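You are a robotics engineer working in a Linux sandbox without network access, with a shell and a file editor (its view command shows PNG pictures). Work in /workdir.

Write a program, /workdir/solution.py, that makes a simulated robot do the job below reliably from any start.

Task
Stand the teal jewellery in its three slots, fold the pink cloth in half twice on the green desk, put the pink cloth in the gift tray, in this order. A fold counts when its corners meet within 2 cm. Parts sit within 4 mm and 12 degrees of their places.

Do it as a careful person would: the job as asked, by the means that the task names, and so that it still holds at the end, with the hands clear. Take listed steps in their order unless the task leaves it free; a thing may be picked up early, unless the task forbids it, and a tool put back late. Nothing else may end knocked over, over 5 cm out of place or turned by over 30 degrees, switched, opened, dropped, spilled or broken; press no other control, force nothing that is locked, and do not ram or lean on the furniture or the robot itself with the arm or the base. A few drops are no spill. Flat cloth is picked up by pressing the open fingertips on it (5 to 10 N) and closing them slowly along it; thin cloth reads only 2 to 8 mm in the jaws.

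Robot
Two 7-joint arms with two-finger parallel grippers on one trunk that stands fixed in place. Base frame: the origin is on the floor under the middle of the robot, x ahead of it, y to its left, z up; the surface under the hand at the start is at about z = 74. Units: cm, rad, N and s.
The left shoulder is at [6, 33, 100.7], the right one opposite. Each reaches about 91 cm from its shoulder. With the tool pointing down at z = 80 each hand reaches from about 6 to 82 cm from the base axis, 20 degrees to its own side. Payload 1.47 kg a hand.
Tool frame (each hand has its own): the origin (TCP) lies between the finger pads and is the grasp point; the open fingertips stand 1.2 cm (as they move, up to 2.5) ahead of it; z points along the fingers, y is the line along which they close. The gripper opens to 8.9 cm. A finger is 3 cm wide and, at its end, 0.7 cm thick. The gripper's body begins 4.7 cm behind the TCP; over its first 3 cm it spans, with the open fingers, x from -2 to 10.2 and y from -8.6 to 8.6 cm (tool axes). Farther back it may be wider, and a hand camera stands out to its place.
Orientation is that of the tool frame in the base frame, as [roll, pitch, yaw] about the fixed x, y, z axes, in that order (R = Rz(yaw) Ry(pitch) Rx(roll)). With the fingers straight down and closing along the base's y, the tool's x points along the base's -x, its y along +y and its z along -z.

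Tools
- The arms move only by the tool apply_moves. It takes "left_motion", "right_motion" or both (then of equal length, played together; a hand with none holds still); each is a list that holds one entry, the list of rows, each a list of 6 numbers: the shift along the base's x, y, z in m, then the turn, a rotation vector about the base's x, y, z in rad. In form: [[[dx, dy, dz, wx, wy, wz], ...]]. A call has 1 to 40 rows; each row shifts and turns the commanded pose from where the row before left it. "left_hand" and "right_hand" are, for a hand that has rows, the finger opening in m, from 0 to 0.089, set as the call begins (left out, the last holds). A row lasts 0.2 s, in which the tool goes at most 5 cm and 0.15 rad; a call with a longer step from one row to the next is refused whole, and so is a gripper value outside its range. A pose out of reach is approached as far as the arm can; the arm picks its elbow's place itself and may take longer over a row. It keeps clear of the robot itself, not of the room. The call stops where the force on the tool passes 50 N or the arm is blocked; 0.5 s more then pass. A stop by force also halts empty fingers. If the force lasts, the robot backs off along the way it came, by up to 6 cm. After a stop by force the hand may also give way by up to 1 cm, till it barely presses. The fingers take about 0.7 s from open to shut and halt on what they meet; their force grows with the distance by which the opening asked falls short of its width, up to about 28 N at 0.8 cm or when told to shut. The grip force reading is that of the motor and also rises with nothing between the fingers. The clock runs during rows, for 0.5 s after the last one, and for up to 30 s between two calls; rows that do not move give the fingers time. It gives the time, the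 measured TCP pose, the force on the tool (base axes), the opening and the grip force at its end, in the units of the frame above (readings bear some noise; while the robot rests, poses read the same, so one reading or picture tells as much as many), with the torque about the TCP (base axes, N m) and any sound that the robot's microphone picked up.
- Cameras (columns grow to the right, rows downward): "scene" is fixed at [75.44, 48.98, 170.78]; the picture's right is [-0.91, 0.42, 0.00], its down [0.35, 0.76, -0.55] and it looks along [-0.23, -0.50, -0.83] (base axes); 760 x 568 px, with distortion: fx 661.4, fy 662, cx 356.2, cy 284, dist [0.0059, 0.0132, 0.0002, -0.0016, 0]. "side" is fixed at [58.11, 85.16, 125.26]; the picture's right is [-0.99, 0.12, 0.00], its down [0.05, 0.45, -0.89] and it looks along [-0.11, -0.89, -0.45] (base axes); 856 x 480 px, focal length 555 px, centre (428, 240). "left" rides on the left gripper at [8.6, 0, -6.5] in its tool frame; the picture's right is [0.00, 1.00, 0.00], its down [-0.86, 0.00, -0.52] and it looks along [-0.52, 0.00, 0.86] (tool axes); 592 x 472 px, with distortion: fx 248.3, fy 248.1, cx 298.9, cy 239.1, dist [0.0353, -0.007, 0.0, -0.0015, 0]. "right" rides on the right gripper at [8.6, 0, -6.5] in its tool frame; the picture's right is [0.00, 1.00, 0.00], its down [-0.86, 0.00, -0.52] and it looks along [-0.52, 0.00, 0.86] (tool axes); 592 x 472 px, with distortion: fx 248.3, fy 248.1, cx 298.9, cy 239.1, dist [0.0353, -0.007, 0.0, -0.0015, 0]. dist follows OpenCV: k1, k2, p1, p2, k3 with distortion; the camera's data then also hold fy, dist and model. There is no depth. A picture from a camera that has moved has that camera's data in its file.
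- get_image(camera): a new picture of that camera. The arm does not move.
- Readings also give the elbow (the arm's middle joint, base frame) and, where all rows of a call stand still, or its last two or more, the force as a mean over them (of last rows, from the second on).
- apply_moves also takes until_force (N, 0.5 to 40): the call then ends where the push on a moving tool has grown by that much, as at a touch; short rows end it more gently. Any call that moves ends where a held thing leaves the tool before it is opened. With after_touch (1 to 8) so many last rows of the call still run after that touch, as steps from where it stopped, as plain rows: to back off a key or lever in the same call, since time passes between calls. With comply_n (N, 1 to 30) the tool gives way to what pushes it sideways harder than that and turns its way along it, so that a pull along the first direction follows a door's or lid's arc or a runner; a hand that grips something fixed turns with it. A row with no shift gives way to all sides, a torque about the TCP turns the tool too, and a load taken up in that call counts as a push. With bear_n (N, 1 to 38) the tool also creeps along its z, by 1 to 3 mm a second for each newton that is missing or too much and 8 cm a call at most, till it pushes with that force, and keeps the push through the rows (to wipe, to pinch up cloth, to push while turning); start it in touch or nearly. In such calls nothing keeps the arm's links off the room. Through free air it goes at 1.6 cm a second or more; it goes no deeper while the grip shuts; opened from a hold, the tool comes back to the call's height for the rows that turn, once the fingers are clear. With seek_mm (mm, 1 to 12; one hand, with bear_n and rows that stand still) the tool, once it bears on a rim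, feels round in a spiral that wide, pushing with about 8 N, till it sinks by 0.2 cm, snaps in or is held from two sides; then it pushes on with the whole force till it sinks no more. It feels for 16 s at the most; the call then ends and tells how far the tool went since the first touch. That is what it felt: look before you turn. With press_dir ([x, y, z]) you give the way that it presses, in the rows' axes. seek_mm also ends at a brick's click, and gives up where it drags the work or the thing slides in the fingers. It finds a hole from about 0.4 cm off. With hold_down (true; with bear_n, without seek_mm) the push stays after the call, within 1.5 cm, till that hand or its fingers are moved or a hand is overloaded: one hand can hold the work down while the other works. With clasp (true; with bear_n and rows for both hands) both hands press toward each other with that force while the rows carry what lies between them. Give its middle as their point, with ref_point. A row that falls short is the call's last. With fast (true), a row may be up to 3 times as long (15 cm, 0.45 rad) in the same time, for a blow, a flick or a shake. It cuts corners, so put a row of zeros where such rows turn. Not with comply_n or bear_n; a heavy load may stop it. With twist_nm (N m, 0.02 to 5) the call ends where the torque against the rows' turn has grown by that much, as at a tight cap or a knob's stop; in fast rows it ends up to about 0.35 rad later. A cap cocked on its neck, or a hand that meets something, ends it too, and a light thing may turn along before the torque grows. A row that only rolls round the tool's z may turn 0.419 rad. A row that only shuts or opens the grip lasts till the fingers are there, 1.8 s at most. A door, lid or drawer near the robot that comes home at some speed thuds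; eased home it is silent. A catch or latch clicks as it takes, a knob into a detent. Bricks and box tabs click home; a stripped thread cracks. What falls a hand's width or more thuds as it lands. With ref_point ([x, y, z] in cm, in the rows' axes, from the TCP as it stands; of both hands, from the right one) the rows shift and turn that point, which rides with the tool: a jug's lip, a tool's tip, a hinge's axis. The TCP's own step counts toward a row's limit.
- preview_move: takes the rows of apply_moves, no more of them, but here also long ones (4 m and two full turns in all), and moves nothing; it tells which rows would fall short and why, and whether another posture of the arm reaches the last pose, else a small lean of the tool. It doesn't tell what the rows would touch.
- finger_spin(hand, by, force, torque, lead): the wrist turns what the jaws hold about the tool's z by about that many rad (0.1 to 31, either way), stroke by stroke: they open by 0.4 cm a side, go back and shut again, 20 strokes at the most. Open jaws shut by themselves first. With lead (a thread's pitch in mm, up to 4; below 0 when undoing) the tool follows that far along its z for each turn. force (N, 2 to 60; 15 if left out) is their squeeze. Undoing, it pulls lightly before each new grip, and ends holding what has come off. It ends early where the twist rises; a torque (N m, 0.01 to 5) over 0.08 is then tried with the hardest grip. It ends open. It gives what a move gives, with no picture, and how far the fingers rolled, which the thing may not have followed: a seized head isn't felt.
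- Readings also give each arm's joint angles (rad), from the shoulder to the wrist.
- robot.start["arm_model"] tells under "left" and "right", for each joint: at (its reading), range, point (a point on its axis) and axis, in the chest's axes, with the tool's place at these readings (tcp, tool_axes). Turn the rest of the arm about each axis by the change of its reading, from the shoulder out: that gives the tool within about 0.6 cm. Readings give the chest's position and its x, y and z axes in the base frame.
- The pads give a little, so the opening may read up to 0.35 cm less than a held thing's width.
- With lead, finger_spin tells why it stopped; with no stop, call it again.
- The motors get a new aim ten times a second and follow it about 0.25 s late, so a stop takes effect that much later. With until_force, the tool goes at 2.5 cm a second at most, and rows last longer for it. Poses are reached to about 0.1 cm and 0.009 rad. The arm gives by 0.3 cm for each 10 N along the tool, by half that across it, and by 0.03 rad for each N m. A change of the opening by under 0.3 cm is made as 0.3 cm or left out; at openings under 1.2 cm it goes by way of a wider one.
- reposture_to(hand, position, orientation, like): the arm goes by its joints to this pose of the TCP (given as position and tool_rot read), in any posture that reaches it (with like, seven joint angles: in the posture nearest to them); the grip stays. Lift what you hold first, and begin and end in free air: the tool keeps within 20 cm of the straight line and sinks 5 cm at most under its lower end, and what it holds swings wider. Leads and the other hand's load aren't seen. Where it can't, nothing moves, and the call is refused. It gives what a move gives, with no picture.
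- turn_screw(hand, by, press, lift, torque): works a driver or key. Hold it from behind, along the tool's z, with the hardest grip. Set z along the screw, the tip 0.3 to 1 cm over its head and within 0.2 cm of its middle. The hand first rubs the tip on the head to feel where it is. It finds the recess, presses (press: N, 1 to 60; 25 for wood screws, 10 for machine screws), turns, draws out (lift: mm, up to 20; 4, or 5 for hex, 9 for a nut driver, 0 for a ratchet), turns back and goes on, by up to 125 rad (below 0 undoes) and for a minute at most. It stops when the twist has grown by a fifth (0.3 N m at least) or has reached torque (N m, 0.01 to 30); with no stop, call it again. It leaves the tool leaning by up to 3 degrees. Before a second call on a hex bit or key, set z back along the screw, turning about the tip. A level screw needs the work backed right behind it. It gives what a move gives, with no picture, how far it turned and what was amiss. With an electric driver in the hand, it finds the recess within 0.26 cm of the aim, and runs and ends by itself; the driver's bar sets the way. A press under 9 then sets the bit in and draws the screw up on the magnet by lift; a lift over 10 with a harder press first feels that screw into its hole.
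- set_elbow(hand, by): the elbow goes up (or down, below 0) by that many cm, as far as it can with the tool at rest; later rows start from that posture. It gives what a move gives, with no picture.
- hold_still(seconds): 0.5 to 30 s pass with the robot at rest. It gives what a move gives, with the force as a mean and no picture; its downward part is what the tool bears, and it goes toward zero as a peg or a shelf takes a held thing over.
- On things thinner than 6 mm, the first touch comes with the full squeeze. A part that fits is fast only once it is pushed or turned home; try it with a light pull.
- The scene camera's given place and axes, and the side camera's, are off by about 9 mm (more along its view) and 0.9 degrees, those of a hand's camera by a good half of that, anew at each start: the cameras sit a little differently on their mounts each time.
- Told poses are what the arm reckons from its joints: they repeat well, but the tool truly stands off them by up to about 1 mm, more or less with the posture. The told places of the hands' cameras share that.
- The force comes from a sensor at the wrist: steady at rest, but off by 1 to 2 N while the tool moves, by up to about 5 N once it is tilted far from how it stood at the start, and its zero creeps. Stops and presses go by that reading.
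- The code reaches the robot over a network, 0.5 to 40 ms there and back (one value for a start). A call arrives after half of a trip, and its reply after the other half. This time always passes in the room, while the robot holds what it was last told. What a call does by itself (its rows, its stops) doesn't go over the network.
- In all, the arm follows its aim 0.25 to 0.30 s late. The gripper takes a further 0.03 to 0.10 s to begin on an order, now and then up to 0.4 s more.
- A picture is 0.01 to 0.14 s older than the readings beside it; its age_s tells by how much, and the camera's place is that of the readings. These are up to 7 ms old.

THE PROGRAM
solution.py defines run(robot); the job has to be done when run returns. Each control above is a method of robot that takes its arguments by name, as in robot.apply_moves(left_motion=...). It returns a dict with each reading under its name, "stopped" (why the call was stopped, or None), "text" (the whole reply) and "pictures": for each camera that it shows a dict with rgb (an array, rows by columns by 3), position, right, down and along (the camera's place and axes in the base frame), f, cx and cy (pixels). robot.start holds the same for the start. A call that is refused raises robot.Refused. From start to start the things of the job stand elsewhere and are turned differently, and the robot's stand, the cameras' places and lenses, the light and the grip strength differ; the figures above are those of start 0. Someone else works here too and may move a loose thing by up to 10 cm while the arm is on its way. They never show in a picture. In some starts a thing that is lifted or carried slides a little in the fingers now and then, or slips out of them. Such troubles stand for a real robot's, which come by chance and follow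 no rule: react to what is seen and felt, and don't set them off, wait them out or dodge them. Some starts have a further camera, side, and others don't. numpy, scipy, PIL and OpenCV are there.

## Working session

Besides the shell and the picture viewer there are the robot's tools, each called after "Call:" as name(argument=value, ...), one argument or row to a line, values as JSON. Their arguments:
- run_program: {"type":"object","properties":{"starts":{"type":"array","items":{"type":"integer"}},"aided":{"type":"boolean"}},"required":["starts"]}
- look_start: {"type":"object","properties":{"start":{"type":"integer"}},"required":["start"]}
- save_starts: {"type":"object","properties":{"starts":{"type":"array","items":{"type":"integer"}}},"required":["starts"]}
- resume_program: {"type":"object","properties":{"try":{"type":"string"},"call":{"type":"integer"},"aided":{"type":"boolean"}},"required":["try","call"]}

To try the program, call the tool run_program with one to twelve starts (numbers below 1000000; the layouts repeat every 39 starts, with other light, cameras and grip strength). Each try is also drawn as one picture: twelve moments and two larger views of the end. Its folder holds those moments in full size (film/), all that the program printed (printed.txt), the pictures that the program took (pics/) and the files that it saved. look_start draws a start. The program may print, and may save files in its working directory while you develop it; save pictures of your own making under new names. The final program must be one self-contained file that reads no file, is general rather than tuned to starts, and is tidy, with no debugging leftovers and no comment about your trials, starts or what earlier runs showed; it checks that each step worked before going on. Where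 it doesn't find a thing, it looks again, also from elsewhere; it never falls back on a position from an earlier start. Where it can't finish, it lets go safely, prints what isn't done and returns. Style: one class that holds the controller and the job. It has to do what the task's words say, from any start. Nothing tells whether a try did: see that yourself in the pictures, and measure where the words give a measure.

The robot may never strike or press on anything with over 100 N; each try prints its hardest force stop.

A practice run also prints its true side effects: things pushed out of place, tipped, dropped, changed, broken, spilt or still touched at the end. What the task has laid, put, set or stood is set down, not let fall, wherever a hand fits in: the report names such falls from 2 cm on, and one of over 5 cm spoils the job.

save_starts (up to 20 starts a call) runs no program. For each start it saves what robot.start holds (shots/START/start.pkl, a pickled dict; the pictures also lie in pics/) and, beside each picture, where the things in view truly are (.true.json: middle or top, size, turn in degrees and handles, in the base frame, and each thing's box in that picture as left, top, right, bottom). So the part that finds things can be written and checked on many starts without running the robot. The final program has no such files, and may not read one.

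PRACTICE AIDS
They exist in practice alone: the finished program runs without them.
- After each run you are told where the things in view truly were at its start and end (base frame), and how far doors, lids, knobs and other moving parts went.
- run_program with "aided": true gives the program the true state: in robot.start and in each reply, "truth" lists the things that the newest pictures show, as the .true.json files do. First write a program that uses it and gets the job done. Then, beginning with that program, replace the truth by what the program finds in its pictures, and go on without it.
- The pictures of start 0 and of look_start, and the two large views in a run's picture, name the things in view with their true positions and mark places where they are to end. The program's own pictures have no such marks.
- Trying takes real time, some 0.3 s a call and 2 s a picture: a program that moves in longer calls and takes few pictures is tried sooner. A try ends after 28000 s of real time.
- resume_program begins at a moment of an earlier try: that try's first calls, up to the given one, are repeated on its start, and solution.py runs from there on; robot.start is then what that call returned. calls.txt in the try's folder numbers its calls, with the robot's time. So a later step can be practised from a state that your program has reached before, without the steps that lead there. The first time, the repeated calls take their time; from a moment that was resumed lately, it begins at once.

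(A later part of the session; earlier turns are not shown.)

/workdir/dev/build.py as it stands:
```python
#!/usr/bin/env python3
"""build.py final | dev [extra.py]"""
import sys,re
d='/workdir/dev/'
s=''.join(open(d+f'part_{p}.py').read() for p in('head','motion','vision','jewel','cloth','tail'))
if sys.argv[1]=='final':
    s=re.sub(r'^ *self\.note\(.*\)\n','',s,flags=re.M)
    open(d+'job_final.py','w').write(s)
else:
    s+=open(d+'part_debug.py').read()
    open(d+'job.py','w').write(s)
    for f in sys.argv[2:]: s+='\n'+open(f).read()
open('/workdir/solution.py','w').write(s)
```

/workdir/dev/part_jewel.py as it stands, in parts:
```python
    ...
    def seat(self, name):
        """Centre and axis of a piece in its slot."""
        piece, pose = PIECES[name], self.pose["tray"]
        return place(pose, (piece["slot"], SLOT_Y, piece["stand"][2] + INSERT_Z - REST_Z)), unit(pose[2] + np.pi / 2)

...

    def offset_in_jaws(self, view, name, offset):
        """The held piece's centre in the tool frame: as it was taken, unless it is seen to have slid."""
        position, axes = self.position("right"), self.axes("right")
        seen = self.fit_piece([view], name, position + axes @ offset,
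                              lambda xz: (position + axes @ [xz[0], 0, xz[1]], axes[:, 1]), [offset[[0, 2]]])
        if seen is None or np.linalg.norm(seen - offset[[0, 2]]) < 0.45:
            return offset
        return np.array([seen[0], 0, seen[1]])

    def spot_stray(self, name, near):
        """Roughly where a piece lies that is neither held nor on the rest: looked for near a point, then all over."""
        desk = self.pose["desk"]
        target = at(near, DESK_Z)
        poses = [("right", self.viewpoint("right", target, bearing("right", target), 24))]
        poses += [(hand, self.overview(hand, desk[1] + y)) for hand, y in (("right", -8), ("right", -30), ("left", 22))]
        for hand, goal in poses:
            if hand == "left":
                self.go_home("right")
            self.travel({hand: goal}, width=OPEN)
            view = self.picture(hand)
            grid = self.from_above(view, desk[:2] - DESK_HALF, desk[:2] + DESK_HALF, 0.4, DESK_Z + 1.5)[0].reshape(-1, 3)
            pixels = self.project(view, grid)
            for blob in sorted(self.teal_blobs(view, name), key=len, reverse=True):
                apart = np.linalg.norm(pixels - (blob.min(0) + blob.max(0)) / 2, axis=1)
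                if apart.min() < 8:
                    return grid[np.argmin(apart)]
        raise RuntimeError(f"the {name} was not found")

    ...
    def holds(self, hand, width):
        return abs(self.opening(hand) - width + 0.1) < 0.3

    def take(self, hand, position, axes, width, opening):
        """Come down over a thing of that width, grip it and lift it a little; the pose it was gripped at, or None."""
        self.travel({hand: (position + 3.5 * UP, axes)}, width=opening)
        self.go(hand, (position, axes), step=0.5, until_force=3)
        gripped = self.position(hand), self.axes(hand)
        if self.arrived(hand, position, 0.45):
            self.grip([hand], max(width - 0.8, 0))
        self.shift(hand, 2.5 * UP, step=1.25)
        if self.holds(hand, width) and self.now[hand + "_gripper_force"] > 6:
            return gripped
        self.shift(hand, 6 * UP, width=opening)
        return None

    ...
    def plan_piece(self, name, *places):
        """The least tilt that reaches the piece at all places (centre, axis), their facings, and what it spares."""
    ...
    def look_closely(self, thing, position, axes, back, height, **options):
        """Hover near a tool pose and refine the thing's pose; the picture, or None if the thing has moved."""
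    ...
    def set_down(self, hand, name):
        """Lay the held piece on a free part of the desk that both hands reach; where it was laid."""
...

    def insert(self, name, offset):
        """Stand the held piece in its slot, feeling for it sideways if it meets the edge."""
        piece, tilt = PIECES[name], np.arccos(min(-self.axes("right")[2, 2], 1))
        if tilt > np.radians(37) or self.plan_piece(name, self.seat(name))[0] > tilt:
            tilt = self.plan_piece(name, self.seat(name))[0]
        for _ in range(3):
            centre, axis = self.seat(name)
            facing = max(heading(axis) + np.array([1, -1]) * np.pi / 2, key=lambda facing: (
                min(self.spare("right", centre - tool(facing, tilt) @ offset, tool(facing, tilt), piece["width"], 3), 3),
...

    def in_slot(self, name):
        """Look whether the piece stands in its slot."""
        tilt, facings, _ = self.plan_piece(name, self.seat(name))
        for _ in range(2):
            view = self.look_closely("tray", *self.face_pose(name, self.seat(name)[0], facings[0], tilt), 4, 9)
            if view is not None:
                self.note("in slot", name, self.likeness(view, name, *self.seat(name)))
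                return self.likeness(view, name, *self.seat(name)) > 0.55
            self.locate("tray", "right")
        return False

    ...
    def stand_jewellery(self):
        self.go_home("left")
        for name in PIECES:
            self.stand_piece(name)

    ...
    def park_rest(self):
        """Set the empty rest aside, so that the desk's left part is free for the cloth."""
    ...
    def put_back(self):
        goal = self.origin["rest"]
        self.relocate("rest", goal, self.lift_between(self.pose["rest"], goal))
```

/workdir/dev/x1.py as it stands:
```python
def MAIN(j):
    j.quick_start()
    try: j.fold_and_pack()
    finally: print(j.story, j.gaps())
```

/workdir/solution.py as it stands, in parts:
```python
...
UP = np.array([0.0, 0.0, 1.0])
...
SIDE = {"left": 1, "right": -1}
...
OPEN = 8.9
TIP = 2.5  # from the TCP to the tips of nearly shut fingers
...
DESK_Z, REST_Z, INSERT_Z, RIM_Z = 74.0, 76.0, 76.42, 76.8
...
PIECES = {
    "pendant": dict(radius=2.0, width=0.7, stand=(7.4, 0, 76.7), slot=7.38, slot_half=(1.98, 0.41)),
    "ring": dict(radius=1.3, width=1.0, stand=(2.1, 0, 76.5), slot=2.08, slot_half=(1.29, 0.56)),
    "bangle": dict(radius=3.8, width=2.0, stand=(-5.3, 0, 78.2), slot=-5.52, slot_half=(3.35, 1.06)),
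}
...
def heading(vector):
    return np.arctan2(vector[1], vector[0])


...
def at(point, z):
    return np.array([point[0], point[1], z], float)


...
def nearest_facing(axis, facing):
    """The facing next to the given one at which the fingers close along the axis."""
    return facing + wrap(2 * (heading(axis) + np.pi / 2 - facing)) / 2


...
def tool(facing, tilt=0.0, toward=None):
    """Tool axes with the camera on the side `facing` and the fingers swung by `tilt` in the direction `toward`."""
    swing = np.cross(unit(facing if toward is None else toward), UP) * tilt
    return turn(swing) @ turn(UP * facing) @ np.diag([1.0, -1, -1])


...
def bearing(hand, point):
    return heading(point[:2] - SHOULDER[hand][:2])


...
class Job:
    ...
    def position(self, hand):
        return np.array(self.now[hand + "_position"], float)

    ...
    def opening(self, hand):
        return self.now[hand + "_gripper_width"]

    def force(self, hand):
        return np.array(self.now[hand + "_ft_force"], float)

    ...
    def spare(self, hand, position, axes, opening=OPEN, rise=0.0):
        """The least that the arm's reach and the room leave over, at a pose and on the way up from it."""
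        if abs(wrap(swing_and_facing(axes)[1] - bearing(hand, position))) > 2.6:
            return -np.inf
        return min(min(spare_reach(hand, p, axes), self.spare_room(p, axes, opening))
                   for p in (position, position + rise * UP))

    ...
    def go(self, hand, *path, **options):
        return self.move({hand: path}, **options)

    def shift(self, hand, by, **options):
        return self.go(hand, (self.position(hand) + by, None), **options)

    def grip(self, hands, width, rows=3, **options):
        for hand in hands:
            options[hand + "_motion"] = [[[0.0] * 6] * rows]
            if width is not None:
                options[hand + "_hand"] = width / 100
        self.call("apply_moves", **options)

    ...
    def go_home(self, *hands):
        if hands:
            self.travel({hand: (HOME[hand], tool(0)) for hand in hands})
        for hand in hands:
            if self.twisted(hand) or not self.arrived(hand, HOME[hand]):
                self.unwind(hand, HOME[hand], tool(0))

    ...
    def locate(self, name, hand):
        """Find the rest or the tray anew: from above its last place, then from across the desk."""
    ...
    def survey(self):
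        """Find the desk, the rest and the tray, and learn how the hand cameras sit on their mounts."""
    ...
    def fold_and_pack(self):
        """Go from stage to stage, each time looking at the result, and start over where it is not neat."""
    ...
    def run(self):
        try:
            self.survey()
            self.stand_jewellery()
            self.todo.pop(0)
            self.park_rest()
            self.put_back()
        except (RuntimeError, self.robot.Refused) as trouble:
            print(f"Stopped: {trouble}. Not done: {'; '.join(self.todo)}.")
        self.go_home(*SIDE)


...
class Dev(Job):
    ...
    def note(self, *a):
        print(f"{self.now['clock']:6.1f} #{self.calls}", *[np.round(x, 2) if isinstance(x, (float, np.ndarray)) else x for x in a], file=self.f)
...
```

```bash
cd /workdir; python3 - <<'E'
import re
p='dev/part_jewel.py'; s=open(p).read()
a=s.index('    def offset_in_jaws'); b=s.index('    def spot_stray')
s=s[:a]+s[b:]
a=s.index('    def insert(self'); b=s.index('    def in_slot')
s=s[:a]+'''    def feel_into_slot(self, name, home, axes):
        """Lower the held piece at and beside its slot till it sinks in; true if it does.

        The piece may have slid in the fingers, so its depth is measured from the highest touch.
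        """
        centre, axis = self.seat(name)
        width, depth = PIECES[name]["width"], INSERT_Z - centre[2] + PIECES[name]["radius"]
        level = home[2] + depth
        self.go("right", (at(home, level + 4), axes), (at(home, level + 1.6), axes), step=3)
        for aside in (0, 0.07, -0.07, 0.7, 0, 0.07, -0.07, 0.14, -0.14, 0.21, -0.21):
            self.go("right", (at(home + aside * axis, self.position("right")[2]), axes), step=0.5)
            self.go("right", (at(home + aside * axis, home[2] - 0.8), axes), step=0.25, until_force=5)
            self.note("touch", aside, self.position("right") - home, self.force("right"))
            if not self.holds("right", width):
                return False
            if self.position("right")[2] < level - 0.45 * depth:
                return True
            level = max(level, self.position("right")[2])
            self.shift("right", (depth + 0.4) * UP, step=1)
        return False

    def insert(self, name, offset):
        """Stand the held piece in its slot and let go; stops short if it slips out on the way."""
        width, tilt = PIECES[name]["width"], np.arccos(min(-self.axes("right")[2, 2], 1))
        if tilt > np.radians(37) or self.plan_piece(name, self.seat(name))[0] > tilt:
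            tilt = self.plan_piece(name, self.seat(name))[0]
        for along in (0, 0, 0.6, -0.6):
            centre, axis = self.seat(name)
            facing = max(heading(axis) + np.array([1, -1]) * np.pi / 2, key=lambda facing: (
                min(self.spare("right", centre - tool(facing, tilt) @ offset, tool(facing, tilt), width, 3), 3),
                np.cos(facing - bearing("right", centre))))
            view = self.look_closely("tray", centre - tool(facing, tilt) @ offset, tool(facing, tilt), 4, 8)
            if not self.holds("right", width):
                return
            if view is None:
                self.locate("tray", "right")
                continue
            centre, axis = self.seat(name)
            axes = tool(nearest_facing(axis, facing), tilt)
            if self.feel_into_slot(name, centre + along * np.cross(axis, UP) - axes @ offset, axes):
                self.grip(["right"], width + 2)
            if not self.holds("right", width):
                self.shift("right", 4 * UP, step=2)
                return
        self.set_down("right", name)

'''+s[b:]
open(p,'w').write(s)
p='dev/build.py'; s=open(p).read()
s=s.replace(r"self\.note\(.*\)\n", r"self\.(note|peek)\(.*\)\n")
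open(p,'w').write(s)
E
cat > dev/part_tail.py <<'E'
    # ------------------------------------------------------------------- job

    def let_go(self):
        """Lower whatever the hands still hold till it touches, and release it."""
        for hand in SIDE:
            if self.opening(hand) > 0.11 and self.now[hand + "_gripper_force"] > 6:
                self.go(hand, (at(self.position(hand), DESK_Z + TIP), None), step=0.5, until_force=3)
                self.grip([hand], min(self.opening(hand) + 2, OPEN))
                self.shift(hand, 9 * UP)

    def run(self):
        try:
            self.survey()
            self.stand_jewellery()
            self.todo.pop(0)
            self.park_rest()
            self.fold_and_pack()
            self.put_back()
        except (RuntimeError, self.robot.Refused) as trouble:
            print(f"Stopped: {trouble}. Not done: {'; '.join(self.todo)}.")
            self.let_go()
        self.go_home(*SIDE)


def run(robot):
    Job(robot).run()
E
python3 dev/build.py dev dev/x1.py && python3 -c "import ast;ast.parse(open('solution.py').read())"
```

```text
(no output)
```

Call:
run_program(
  starts=[101,105,113,104],
  aided=true,
)

```text
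start 101: the program ran to its end; ended at 512 s after 272 calls; force stops 0; side effects: none; picture: runs/041_start101/film.png
truly, at the start (base frame, cm): blue gift tray middle [60.0, -20.8, 75.4], turned 90.0 degrees; teal resin bangle middle [43.8, 19.0, 78.2], turned 95.0 degrees; teal resin ring middle [44.4, 11.6, 76.5], turned 95.0 degrees; teal resin pendant middle [44.8, 6.3, 76.7], turned 95.0 degrees; pink cloth middle [62.6, 13.8, 75.7], its own corners [[65.6, 4.0, 74.1], [57.4, 11.2, 74.2], [65.5, 25.7, 74.1], [63.1, 23.5, 76.5]], 22% lying open; green desk top [59.9, -6.2, 74.0], turned -90.0 degrees; gift tray top [63.7, -20.7, 74.4], turned 90.0 degrees; jewellery rest middle [44.2, 13.7, 75.0], turned -85.0 degrees
truly, at the end (base frame, cm): blue gift tray middle [60.0, -20.8, 75.4], turned 90.0 degrees; teal resin bangle middle [42.4, -37.0, 78.2], turned 155.0 degrees; teal resin ring middle [49.0, -40.2, 76.5], turned 155.0 degrees; teal resin pendant middle [53.9, -42.5, 76.7], turned 154.0 degrees; pink cloth middle [48.1, 11.9, 74.2], its own corners [[53.4, -2.1, 75.7], [54.9, 26.5, 74.2], [54.3, 27.2, 74.1], [53.6, -0.9, 74.0]], 52% lying open; green desk top [59.9, -6.2, 74.0], turned -90.0 degrees; gift tray top [63.7, -20.7, 74.4], turned 90.0 degrees; jewellery rest middle [47.1, -39.3, 75.0], turned -25.0 degrees
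truly, parts that move: door lever turns from 0 (shut) to 40 (open) degrees: -0 at the start, -0 to -0 on the way, -0 at the end
[0.19, 0.52, 0.6, 0.91, 0.93, 0.99, 0.51, 0.25, 0.26, 0.26, 0.25, 0.28, 0.8, 0.96] [28.6, 0.9, 28.1, 1.2, 29.3, 27.4]
Traceback (most recent call last):
  File "solution.py", line 1459, in run
    try: MAIN(job)
         ~~~~^^^^^
  File "solution.py", line 1466, in MAIN
    try: j.fold_and_pack()
         ~~~~~~~~~~~~~~~^^
  File "solution.py", line 1355, in fold_and_pack
    raise RuntimeError("the cloth could not be folded neatly")
RuntimeError: the cloth could not be folded neatly

start 105: the program ran to its end; ended at 521 s after 281 calls; force stops 0; side effects: none; picture: runs/041_start105/film.png
truly, at the start (base frame, cm): blue gift tray middle [44.6, -28.1, 75.4], turned -8.0 degrees; teal resin bangle middle [34.0, 20.0, 78.2], turned 107.0 degrees; teal resin ring middle [36.3, 12.9, 76.5], turned 107.0 degrees; teal resin pendant middle [37.9, 7.9, 76.7], turned 107.0 degrees; pink cloth middle [54.7, 21.5, 75.9], its own corners [[62.9, 13.9, 74.1], [52.4, 17.6, 74.1], [53.6, 31.9, 74.1], [49.7, 29.0, 76.9]], 20% lying open; green desk top [49.9, -6.2, 74.0], turned -90.0 degrees; gift tray top [44.0, -31.8, 74.4], turned -8.0 degrees; jewellery rest middle [35.6, 15.0, 75.0], turned -73.0 degrees
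truly, at the end (base frame, cm): blue gift tray middle [44.6, -28.1, 75.4], turned -8.0 degrees; teal resin bangle middle [62.2, -29.2, 78.2], turned 78.0 degrees; teal resin ring middle [60.5, -36.5, 76.5], turned 78.0 degrees; teal resin pendant middle [59.4, -41.7, 76.7], turned 78.0 degrees; pink cloth middle [42.5, 10.5, 74.2], its own corners [[27.6, -1.0, 75.3], [54.7, -3.5, 76.8], [56.6, 23.7, 74.1], [28.9, 25.2, 74.1]], 92% lying open; green desk top [49.9, -6.2, 74.0], turned -90.0 degrees; gift tray top [44.0, -31.8, 74.4], turned -8.0 degrees; jewellery rest middle [61.0, -34.4, 75.0], turned -102.0 degrees
truly, parts that move: door lever turns from 0 (shut) to 40 (open) degrees: -0 at the start, -0 to -0 on the way, -0 at the end
[0.17, 0.3, 0.46, 0.74, 0.97, 0.51, 0.26, 0.21, 0.22, 0.26, 0.31, 0.43] [27.2, 27.3, 27.7, 26.2, 38.1, 38.6]
Traceback (most recent call last):
  File "solution.py", line 1459, in run
    try: MAIN(job)
         ~~~~^^^^^
  File "solution.py", line 1466, in MAIN
    try: j.fold_and_pack()
         ~~~~~~~~~~~~~~~^^
  File "solution.py", line 1355, in fold_and_pack
    raise RuntimeError("the cloth could not be folded neatly")
RuntimeError: the cloth could not be folded neatly

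start 113: the program ran to its end; ended at 260 s after 130 calls; force stops 0; side effects: gt cloth is still touched; picture: runs/041_start113/film.png
truly, at the start (base frame, cm): blue gift tray middle [71.8, -16.5, 75.4], turned 21.0 degrees; teal resin bangle middle [55.2, 23.2, 78.2], turned 118.0 degrees; teal resin ring middle [58.7, 16.7, 76.5], turned 118.0 degrees; teal resin pendant middle [61.2, 12.0, 76.7], turned 118.0 degrees; pink cloth middle [72.9, 22.3, 75.9], its own corners [[76.3, 13.0, 74.1], [68.0, 20.2, 74.1], [75.6, 33.9, 74.1], [73.7, 31.6, 77.1]], 22% lying open; green desk top [69.9, -6.2, 74.0], turned -90.0 degrees; gift tray top [73.1, -20.0, 74.4], turned 21.0 degrees; jewellery rest middle [57.7, 18.6, 75.0], turned -62.0 degrees
truly, at the end (base frame, cm): blue gift tray middle [71.8, -16.5, 75.4], turned 21.0 degrees; teal resin bangle middle [51.3, -18.0, 78.2], turned 118.0 degrees; teal resin ring middle [54.8, -24.5, 76.5], turned 118.0 degrees; teal resin pendant middle [57.3, -29.2, 76.7], turned 118.0 degrees; pink cloth middle [73.1, 20.0, 102.1], its own corners [[72.3, 11.4, 103.8], [76.7, 21.0, 90.3], [66.9, 38.4, 103.2], [72.8, 15.9, 107.0]], 20% lying open; green desk top [69.9, -6.2, 74.0], turned -90.0 degrees; gift tray top [73.1, -20.0, 74.4], turned 21.0 degrees; door lever middle [97.2, 56.1, 102.1], turned to -0.0 degrees (shut 0.0, open 40.0)
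truly, parts that move: door lever turns from 0 (shut) to 40 (open) degrees: -0 at the start, -0 to -0 on the way, -0 at the end
[0.2, 0.73, 0.97, 0.5, 0.28, 0.31] [10.6, 20.0, 23.3, 4.5, 27.5, 6.4]
ion.py", line 1234, in spread
    self.spread_by_two(outline.mean(0))
    ~~~~~~~~~~~~~~~~~~^^^^^^^^^^^^^^^^^
  File "solution.py", line 1223, in spread_by_two
    self.lay_out(grips(span), path, end)
    ~~~~~~~~~~~~^^^^^^^^^^^^^^^^^^^^^^^^
  File "solution.py", line 1176, in lay_out
    raise RuntimeError("there is no room to spread the cloth")
RuntimeError: there is no room to spread the cloth

start 104: the program ran to its end; ended at 541 s after 289 calls; force stops 0; side effects: none; picture: runs/041_start104/film.png
truly, at the start (base frame, cm): blue gift tray middle [49.5, -17.7, 75.4], turned -14.0 degrees; teal resin bangle middle [37.5, 26.7, 78.2], turned 100.0 degrees; teal resin ring middle [38.8, 19.4, 76.5], turned 100.0 degrees; teal resin pendant middle [39.7, 14.2, 76.7], turned 100.0 degrees; pink cloth middle [61.8, 19.8, 75.6], its own corners [[64.3, 10.0, 74.1], [56.7, 16.1, 74.1], [64.7, 31.3, 74.1], [68.5, 28.9, 74.1]], 27% lying open; green desk top [54.9, -6.2, 74.0], turned -90.0 degrees; gift tray top [48.6, -21.3, 74.4], turned -14.0 degrees; jewellery rest middle [38.4, 21.5, 75.0], turned -80.0 degrees
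truly, at the end (base frame, cm): blue gift tray middle [49.5, -17.7, 75.4], turned -14.0 degrees; teal resin bangle middle [67.9, -18.7, 78.2], turned 70.0 degrees; teal resin ring middle [65.3, -26.0, 76.5], turned 70.0 degrees; teal resin pendant middle [63.5, -31.0, 76.7], turned 70.0 degrees; pink cloth middle [57.7, 22.4, 74.6], its own corners [[54.1, 32.9, 74.3], [55.1, 30.3, 74.4], [47.3, 9.3, 74.1], [57.3, 8.5, 74.8]], 49% lying open; green desk top [54.9, -6.2, 74.0], turned -90.0 degrees; gift tray top [48.6, -21.3, 74.4], turned -14.0 degrees; jewellery rest middle [65.9, -24.1, 75.0], turned -110.0 degrees; door lever middle [82.2, 56.2, 102.1], turned to -0.0 degrees (shut 0.0, open 40.0)
truly, parts that move: door lever turns from 0 (shut) to 40 (open) degrees: -0 at the start, -0 to -0 on the way, -0 at the end
[0.26, 0.21, 0.23, 0.21, 0.17, 0.28, 0.24, 0.35, 0.38, 0.45, 0.5, 0.47] [2.8, 22.4, 10.0, 24.6, 24.6, 21.9]
Traceback (most recent call last):
  File "solution.py", line 1459, in run
    try: MAIN(job)
         ~~~~^^^^^
  File "solution.py", line 1466, in MAIN
    try: j.fold_and_pack()
         ~~~~~~~~~~~~~~~^^
  File "solution.py", line 1355, in fold_and_pack
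    raise RuntimeError("the cloth could not be folded neatly")
RuntimeError: the cloth could not be folded neatly
```

```bash
cd /workdir; cat dev/tops.py; for s in 101 105 113 104; do echo == $s; grep -h "NEAT\|TOP\|tray seen\|PINCH\|span" runs/041_start$s/log.txt | sed 's/\[\[.*\]\]//' | cut -c1-130 | awk '{printf "%s\n",$0}' | head -70 > /tmp/l$s.txt; done; cat /tmp/l101.txt; python3 dev/tops.py 041_start101 top 5
```

```text
"""tops.py run [kind]: one row per start"""
import sys,glob,cv2,numpy as np
kind=sys.argv[2] if len(sys.argv)>2 else 'top'; cols=int(sys.argv[3]) if len(sys.argv)>3 else 5
rows=[]
for d in sorted(glob.glob(f'/workdir/runs/{sys.argv[1]}*')):
    fs=sorted(glob.glob(d+'/c*_top.jpg')) if kind=='top' else sorted(glob.glob(d+'/c*_s*.jpg'))
    W=1600//cols; ims=[]
    for f in fs:
        im=cv2.imread(f); H=W if kind=='top' else W*2//3
        im=cv2.resize(im,(W,H),interpolation=cv2.INTER_AREA); cv2.putText(im,d.split('start')[1]+' '+f.split('/')[-1][:3],(3,16),0,0.55,(0,255,255),2); ims.append(im)
    while len(ims)%cols: ims.append(ims[0]*0)
    rows+=[np.hstack(ims[i:i+cols]) for i in range(0,len(ims),cols)]
cv2.imwrite('/workdir/view/'+('a' if kind=='top' else 'b')+'.png',np.vstack(rows))
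== 101
== 105
== 113
== 104
  56.8 #30 TOP 1 0.19  [10.9, 16.6, 3.3, 19.7, 21.7, 13.6]
  56.8 #30 NEAT 0 [ -5.81 -15.23 -14.   -24.49] [0.52 1.83 0.3  0.68]
  70.2 #36 PINCH ['left', 'right'] 0.43 0.31
  75.5 #39 span 16.0 [ 0.7 -1.7  0.7] [0.  2.  0.1]
  93.0 #50 TOP 2 0.52  [23.0, 21.6, 8.2, 20.9, 25.0, 25.6]
  93.0 #50 NEAT 0 [ -2.59  -2.05  -4.65 -17.27] [0.98 1.9  3.99 1.1 ]
 106.2 #56 PINCH ['left'] 0.27 0.0
 113.4 #62 PINCH ['right'] 0.31
 117.8 #65 span 14.31 [ 0.7 -1.5  0.4] [0.4 1.9 0. ]
 135.1 #76 TOP 3 0.6  [27.5, 20.4, 10.1, 25.2, 31.0, 25.3]
 135.1 #76 NEAT 0 [ -4.72   0.67  -5.88 -12.67] [0.59 1.16 1.73 1.72]
 147.7 #82 PINCH ['left', 'right'] 0.2 0.2
 153.5 #85 span 20.23 [ 0.7 -1.9  0.6] [ 0.3  1.9 -0.1]
 170.8 #96 TOP 4 0.91  [29.1, 29.3, 23.9, 28.4, 40.9, 37.1]
 170.8 #96 NEAT 0 [-3.93 -0.13 -1.29 -0.62] [0.23 0.27 0.71 0.47]
 183.2 #102 PINCH ['left'] 0.2 0.0
 191.1 #108 PINCH ['right'] 0.2
 196.9 #111 span 18.92 [ 1.  -1.6  0.2] [-0.1  1.7  0.3]
 213.8 #122 TOP 5 0.93  [27.9, 25.4, 28.8, 29.5, 40.1, 38.6]
 213.8 #122 NEAT 0 [ 0.58 -0.57 -2.87 -0.36] [0.98 0.75 0.72 0.87]
 228.5 #128 PINCH ['left', 'right'] 0.16 0.23
 235.2 #131 span 20.27 [ 1.1 -1.3  0.1] [0.1 2.  0.3]
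 253.9 #142 TOP 6 0.99  [29.2, 28.8, 29.0, 29.2, 41.0, 41.2]
 253.9 #142 NEAT 0 [ 0.09  0.39 -0.29 -0.73] [0.58 0.6  0.58 0.22]
 269.2 #148 PINCH ['left', 'right'] 0.23 0.2
 293.2 #158 TOP 7 0.51  [29.3, 0.3, 29.1, 0.7, 29.5, 28.9]
 293.2 #158 NEAT 1 [ 0.24  0.65  0.17 -0.35] [0.29 0.45 0.53 0.29]
 308.4 #165 PINCH ['right'] 0.39
 325.3 #173 TOP 8 0.25  [0.3, 1.9, 1.3, 1.1, 2.2, 1.0]
 325.3 #173 NEAT 2 [-0.67  0.4   0.55  0.63] [0.96 0.39 0.92 0.8 ]
 338.2 #180 PINCH ['right'] 0.27
 345.5 #183 tray seen [ 60.02 -20.73   1.57] [ 60.03 -20.7    1.57]
 363.6 #194 TOP 9 0.26  [1.7, 2.1, 2.1, 1.7, 1.3, 3.4]
 363.6 #194 NEAT 2 [ 0.02  1.8   0.8  -0.66] [0.85 1.63 1.15 0.72]
 366.8 #197 TOP 10 0.26  [1.7, 2.1, 2.1, 1.7, 1.3, 3.4]
 369.2 #200 TOP 11 0.25  [1.7, 2.1, 2.1, 1.7, 1.3, 3.4]
 369.2 #200 NEAT 2 [-1.47  1.49 -0.07  0.5 ] [0.26 1.28 0.42 0.76]
 369.2 #200 NEAT 1 [-16.07   1.49 -14.67   0.5 ] [0.26 1.28 0.42 0.76]
 369.2 #200 NEAT 0 [-16.07 -13.11 -14.67 -14.1 ] [0.26 1.28 0.42 0.76]
 383.9 #207 PINCH ['right'] 0.23
 408.1 #221 TOP 12 0.28  [25.1, 7.5, 24.5, 3.3, 27.7, 21.8]
 408.1 #221 NEAT 0 [-15.35  -3.09 -16.15  -7.34] [0.44 5.16 0.23 3.82]
 422.9 #227 PINCH ['left', 'right'] 0.27 0.86
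 428.8 #230 span 19.0 [ 1.1 -1.8  0.4] [0.  1.8 0.4]
 448.0 #241 TOP 13 0.8  [28.9, 21.4, 27.3, 17.7, 34.3, 34.0]
 448.0 #241 NEAT 0 [-0.08 -5.69 -0.84 -4.18] [1.74 0.33 1.99 0.37]
 461.0 #247 PINCH ['left', 'right'] 0.23 0.23
 465.6 #250 span 19.32 [ 0.7 -1.7  0.4] [0.1 1.9 0.2]
 483.9 #261 TOP 14 0.96  [28.7, 28.1, 28.3, 26.4, 39.5, 39.4]
 483.9 #261 NEAT 0 [-0.17 -0.87 -0.3  -0.35] [0.54 0.95 1.38 0.41]
 498.7 #267 PINCH ['left', 'right'] 0.2 0.2
```

View /workdir/view/a.png

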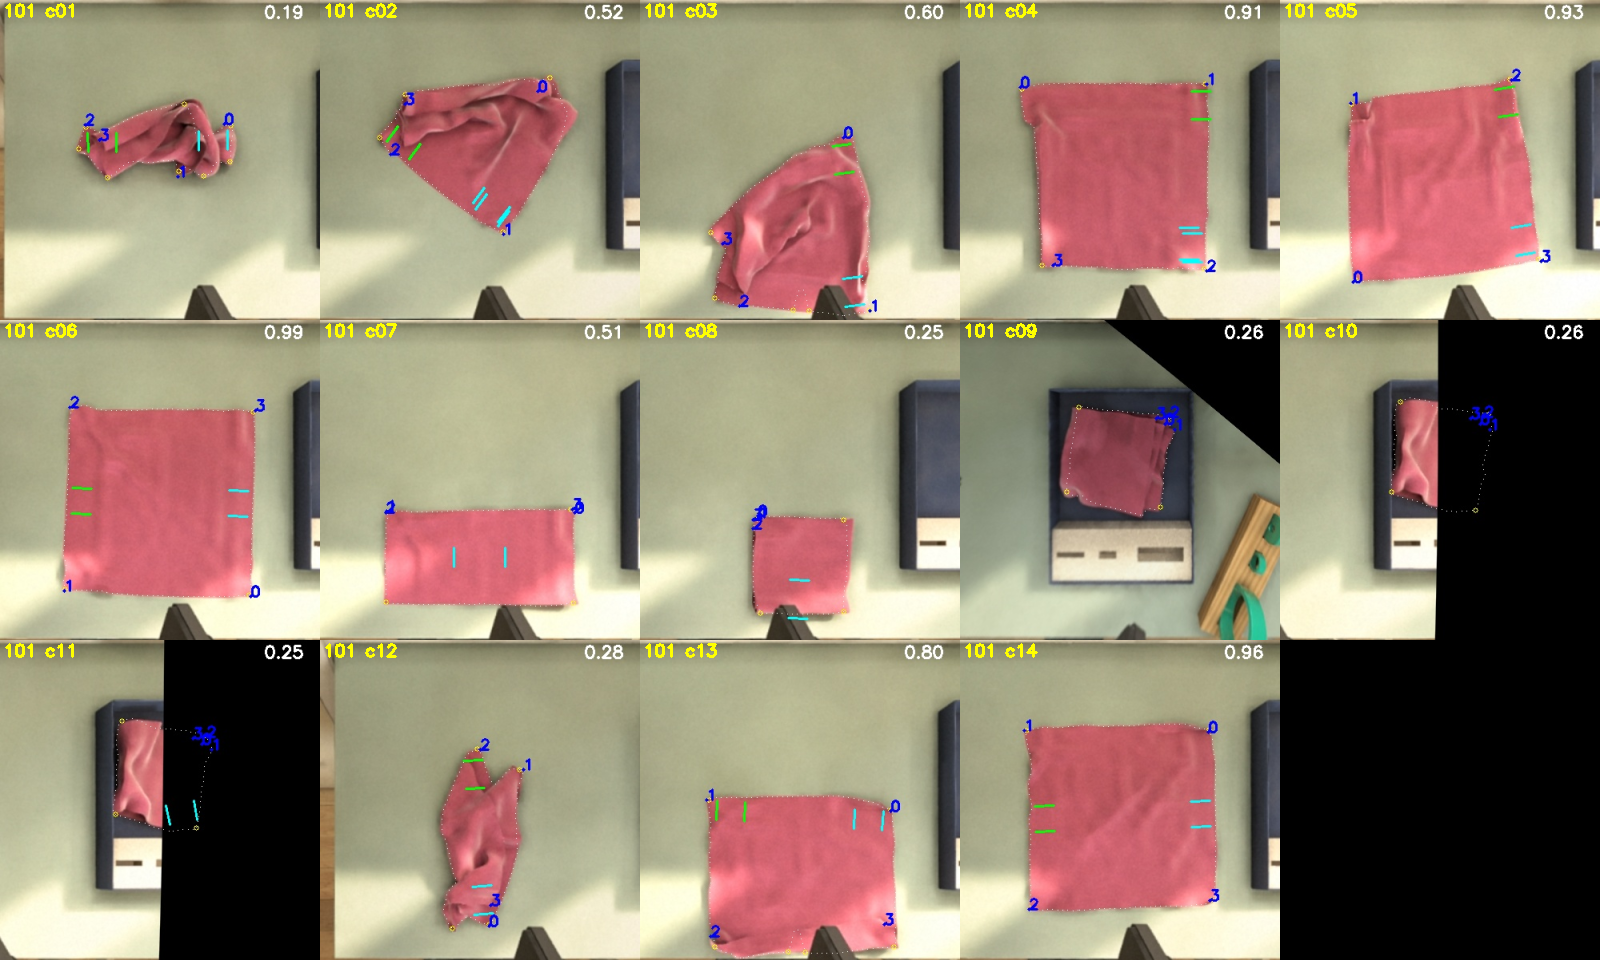

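```bash
cd /workdir; grep -h "NEAT\|TOP\|tray seen\|PINCH" runs/041_start105/log.txt runs/041_start113/log.txt | sed 's/\[\[.*\]\]//' | cut -c1-130 | grep -v "NEAT [01] \[ *-1[0-9]"
```

```text
  54.4 #30 TOP 1 0.17  [11.1, 14.4, 4.9, 20.1, 20.3, 11.7]
  54.4 #30 NEAT 0 [  4.91  -3.77 -15.99 -25.76] [ 0.23 14.7   0.27  0.22]
  67.6 #37 PINCH ['left'] 0.22
  91.0 #51 TOP 2 0.3  [7.8, 19.4, 12.6, 13.7, 24.7, 11.7]
 106.9 #57 PINCH ['left', 'right'] 0.3 0.37
 130.9 #71 TOP 3 0.46  [10.0, 24.3, 20.5, 20.3, 34.2, 12.3]
 145.8 #77 PINCH ['left', 'right'] 0.33 0.18
 169.6 #91 TOP 4 0.74  [15.8, 23.6, 29.1, 24.8, 36.4, 27.1]
 169.6 #91 NEAT 0 [ 0.49  0.65 -6.04 -8.47] [1.45 0.87 0.83 1.4 ]
 183.9 #97 PINCH ['left', 'right'] 0.22 0.3
 207.2 #112 TOP 5 0.97  [29.0, 29.0, 29.1, 28.1, 41.5, 39.9]
 207.2 #112 NEAT 0 [-1.08 -0.74  0.18  0.1 ] [0.61 0.65 0.73 0.37]
 223.5 #118 PINCH ['left', 'right'] 0.22 0.22
 245.1 #127 TOP 6 0.51  [29.2, 1.1, 29.3, 1.0, 30.2, 28.3]
 245.1 #127 NEAT 1 [-0.1  -0.05  0.56  0.2 ] [0.23 0.23 0.71 0.39]
 258.1 #134 PINCH ['right'] 0.37
 274.9 #142 TOP 7 0.26  [2.2, 4.1, 2.5, 1.8, 4.0, 1.8]
 274.9 #142 NEAT 2 [-0.68  0.2   1.65  1.  ] [0.48 0.41 0.46 2.6 ]
 286.7 #149 PINCH [] 0.11
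 294.4 #155 PINCH ['right'] 0.3
 319.9 #169 TOP 8 0.21  [2.8, 2.4, 2.3, 2.0, 3.1, 0.8]
 331.4 #176 PINCH ['left'] 0.3
 355.6 #190 TOP 9 0.22  [3.9, 1.8, 4.1, 3.4, 5.6, 3.3]
 366.9 #197 PINCH ['right'] 0.22
 390.8 #211 TOP 10 0.26  [21.6, 8.9, 15.1, 4.2, 15.5, 19.5]
 390.8 #211 NEAT 0 [ -8.04 -21.01  -8.92 -15.49] [1.38 1.22 0.39 1.27]
 406.8 #218 PINCH ['left'] 0.22
 430.2 #232 TOP 11 0.31  [21.1, 7.7, 14.4, 13.1, 27.4, 9.3]
 446.0 #238 PINCH ['left'] 0.3 0.11
 453.0 #244 PINCH ['right'] 0.22
 477.1 #258 TOP 12 0.43  [17.3, 15.6, 13.7, 25.9, 31.5, 9.1]
 477.1 #258 NEAT 0 [ -1.45 -17.08  -4.4   -7.45] [1.2  1.06 1.25 1.71]
 491.7 #264 PINCH ['left'] 0.18 0.0
 498.9 #270 PINCH ['right'] 0.22
  52.4 #30 TOP 1 0.2  [11.0, 15.7, 3.0, 18.8, 20.9, 12.7]
  52.4 #30 NEAT 0 [ -3.24 -11.5  -13.59 -24.56] [0.28 5.9  0.24 0.21]
  67.1 #36 PINCH ['left', 'right'] 0.29 0.96
  90.3 #50 TOP 2 0.73  [25.7, 27.6, 20.1, 20.6, 33.8, 31.9]
  90.3 #50 NEAT 0 [-1.86 -2.82 -1.13 -9.17] [0.42 0.99 3.3  0.45]
 104.1 #56 PINCH ['left', 'right'] 0.24 0.2
 128.1 #70 TOP 3 0.97  [26.2, 26.6, 28.7, 27.7, 40.2, 37.0]
 128.1 #70 NEAT 0 [ 0.02 -0.63 -0.59 -0.19] [0.54 1.78 0.95 0.43]
 143.4 #76 PINCH ['left', 'right'] 0.2 0.24
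 161.2 #84 TOP 4 0.5  [3.2, 27.5, 0.5, 27.6, 28.0, 27.2]
 161.2 #84 NEAT 1 [ 0.37 -0.2  -0.43  0.13] [0.26 0.28 0.94 0.52]
 174.9 #91 PINCH ['right'] 0.2
 192.2 #99 TOP 5 0.28  [11.2, 11.0, 2.5, 3.3, 1.3, 8.7]
 192.2 #99 NEAT 2 [-1.69  3.04  2.54  0.87] [0.38 1.09 2.75 2.45]
 208.4 #106 PINCH ['left'] 0.24
 235.5 #121 TOP 6 0.31  [9.3, 11.0, 14.8, 3.2, 15.5, 6.6]
 249.2 #127 PINCH ['left', 'right'] 0.16 0.24
```

```bash
cd /workdir; python3 dev/tops.py 041_start104 top 6; cp view/a.png view/c.png; python3 dev/tops.py 041_start105 top 6; cp view/a.png view/d.png; python3 dev/tops.py 041_start113 top 6; python3 -c "
import cv2,numpy as np
cv2.imwrite('view/a.png',np.vstack([cv2.imread('view/'+n+'.png') for n in 'cda']))"
```

```text
(no output)
```

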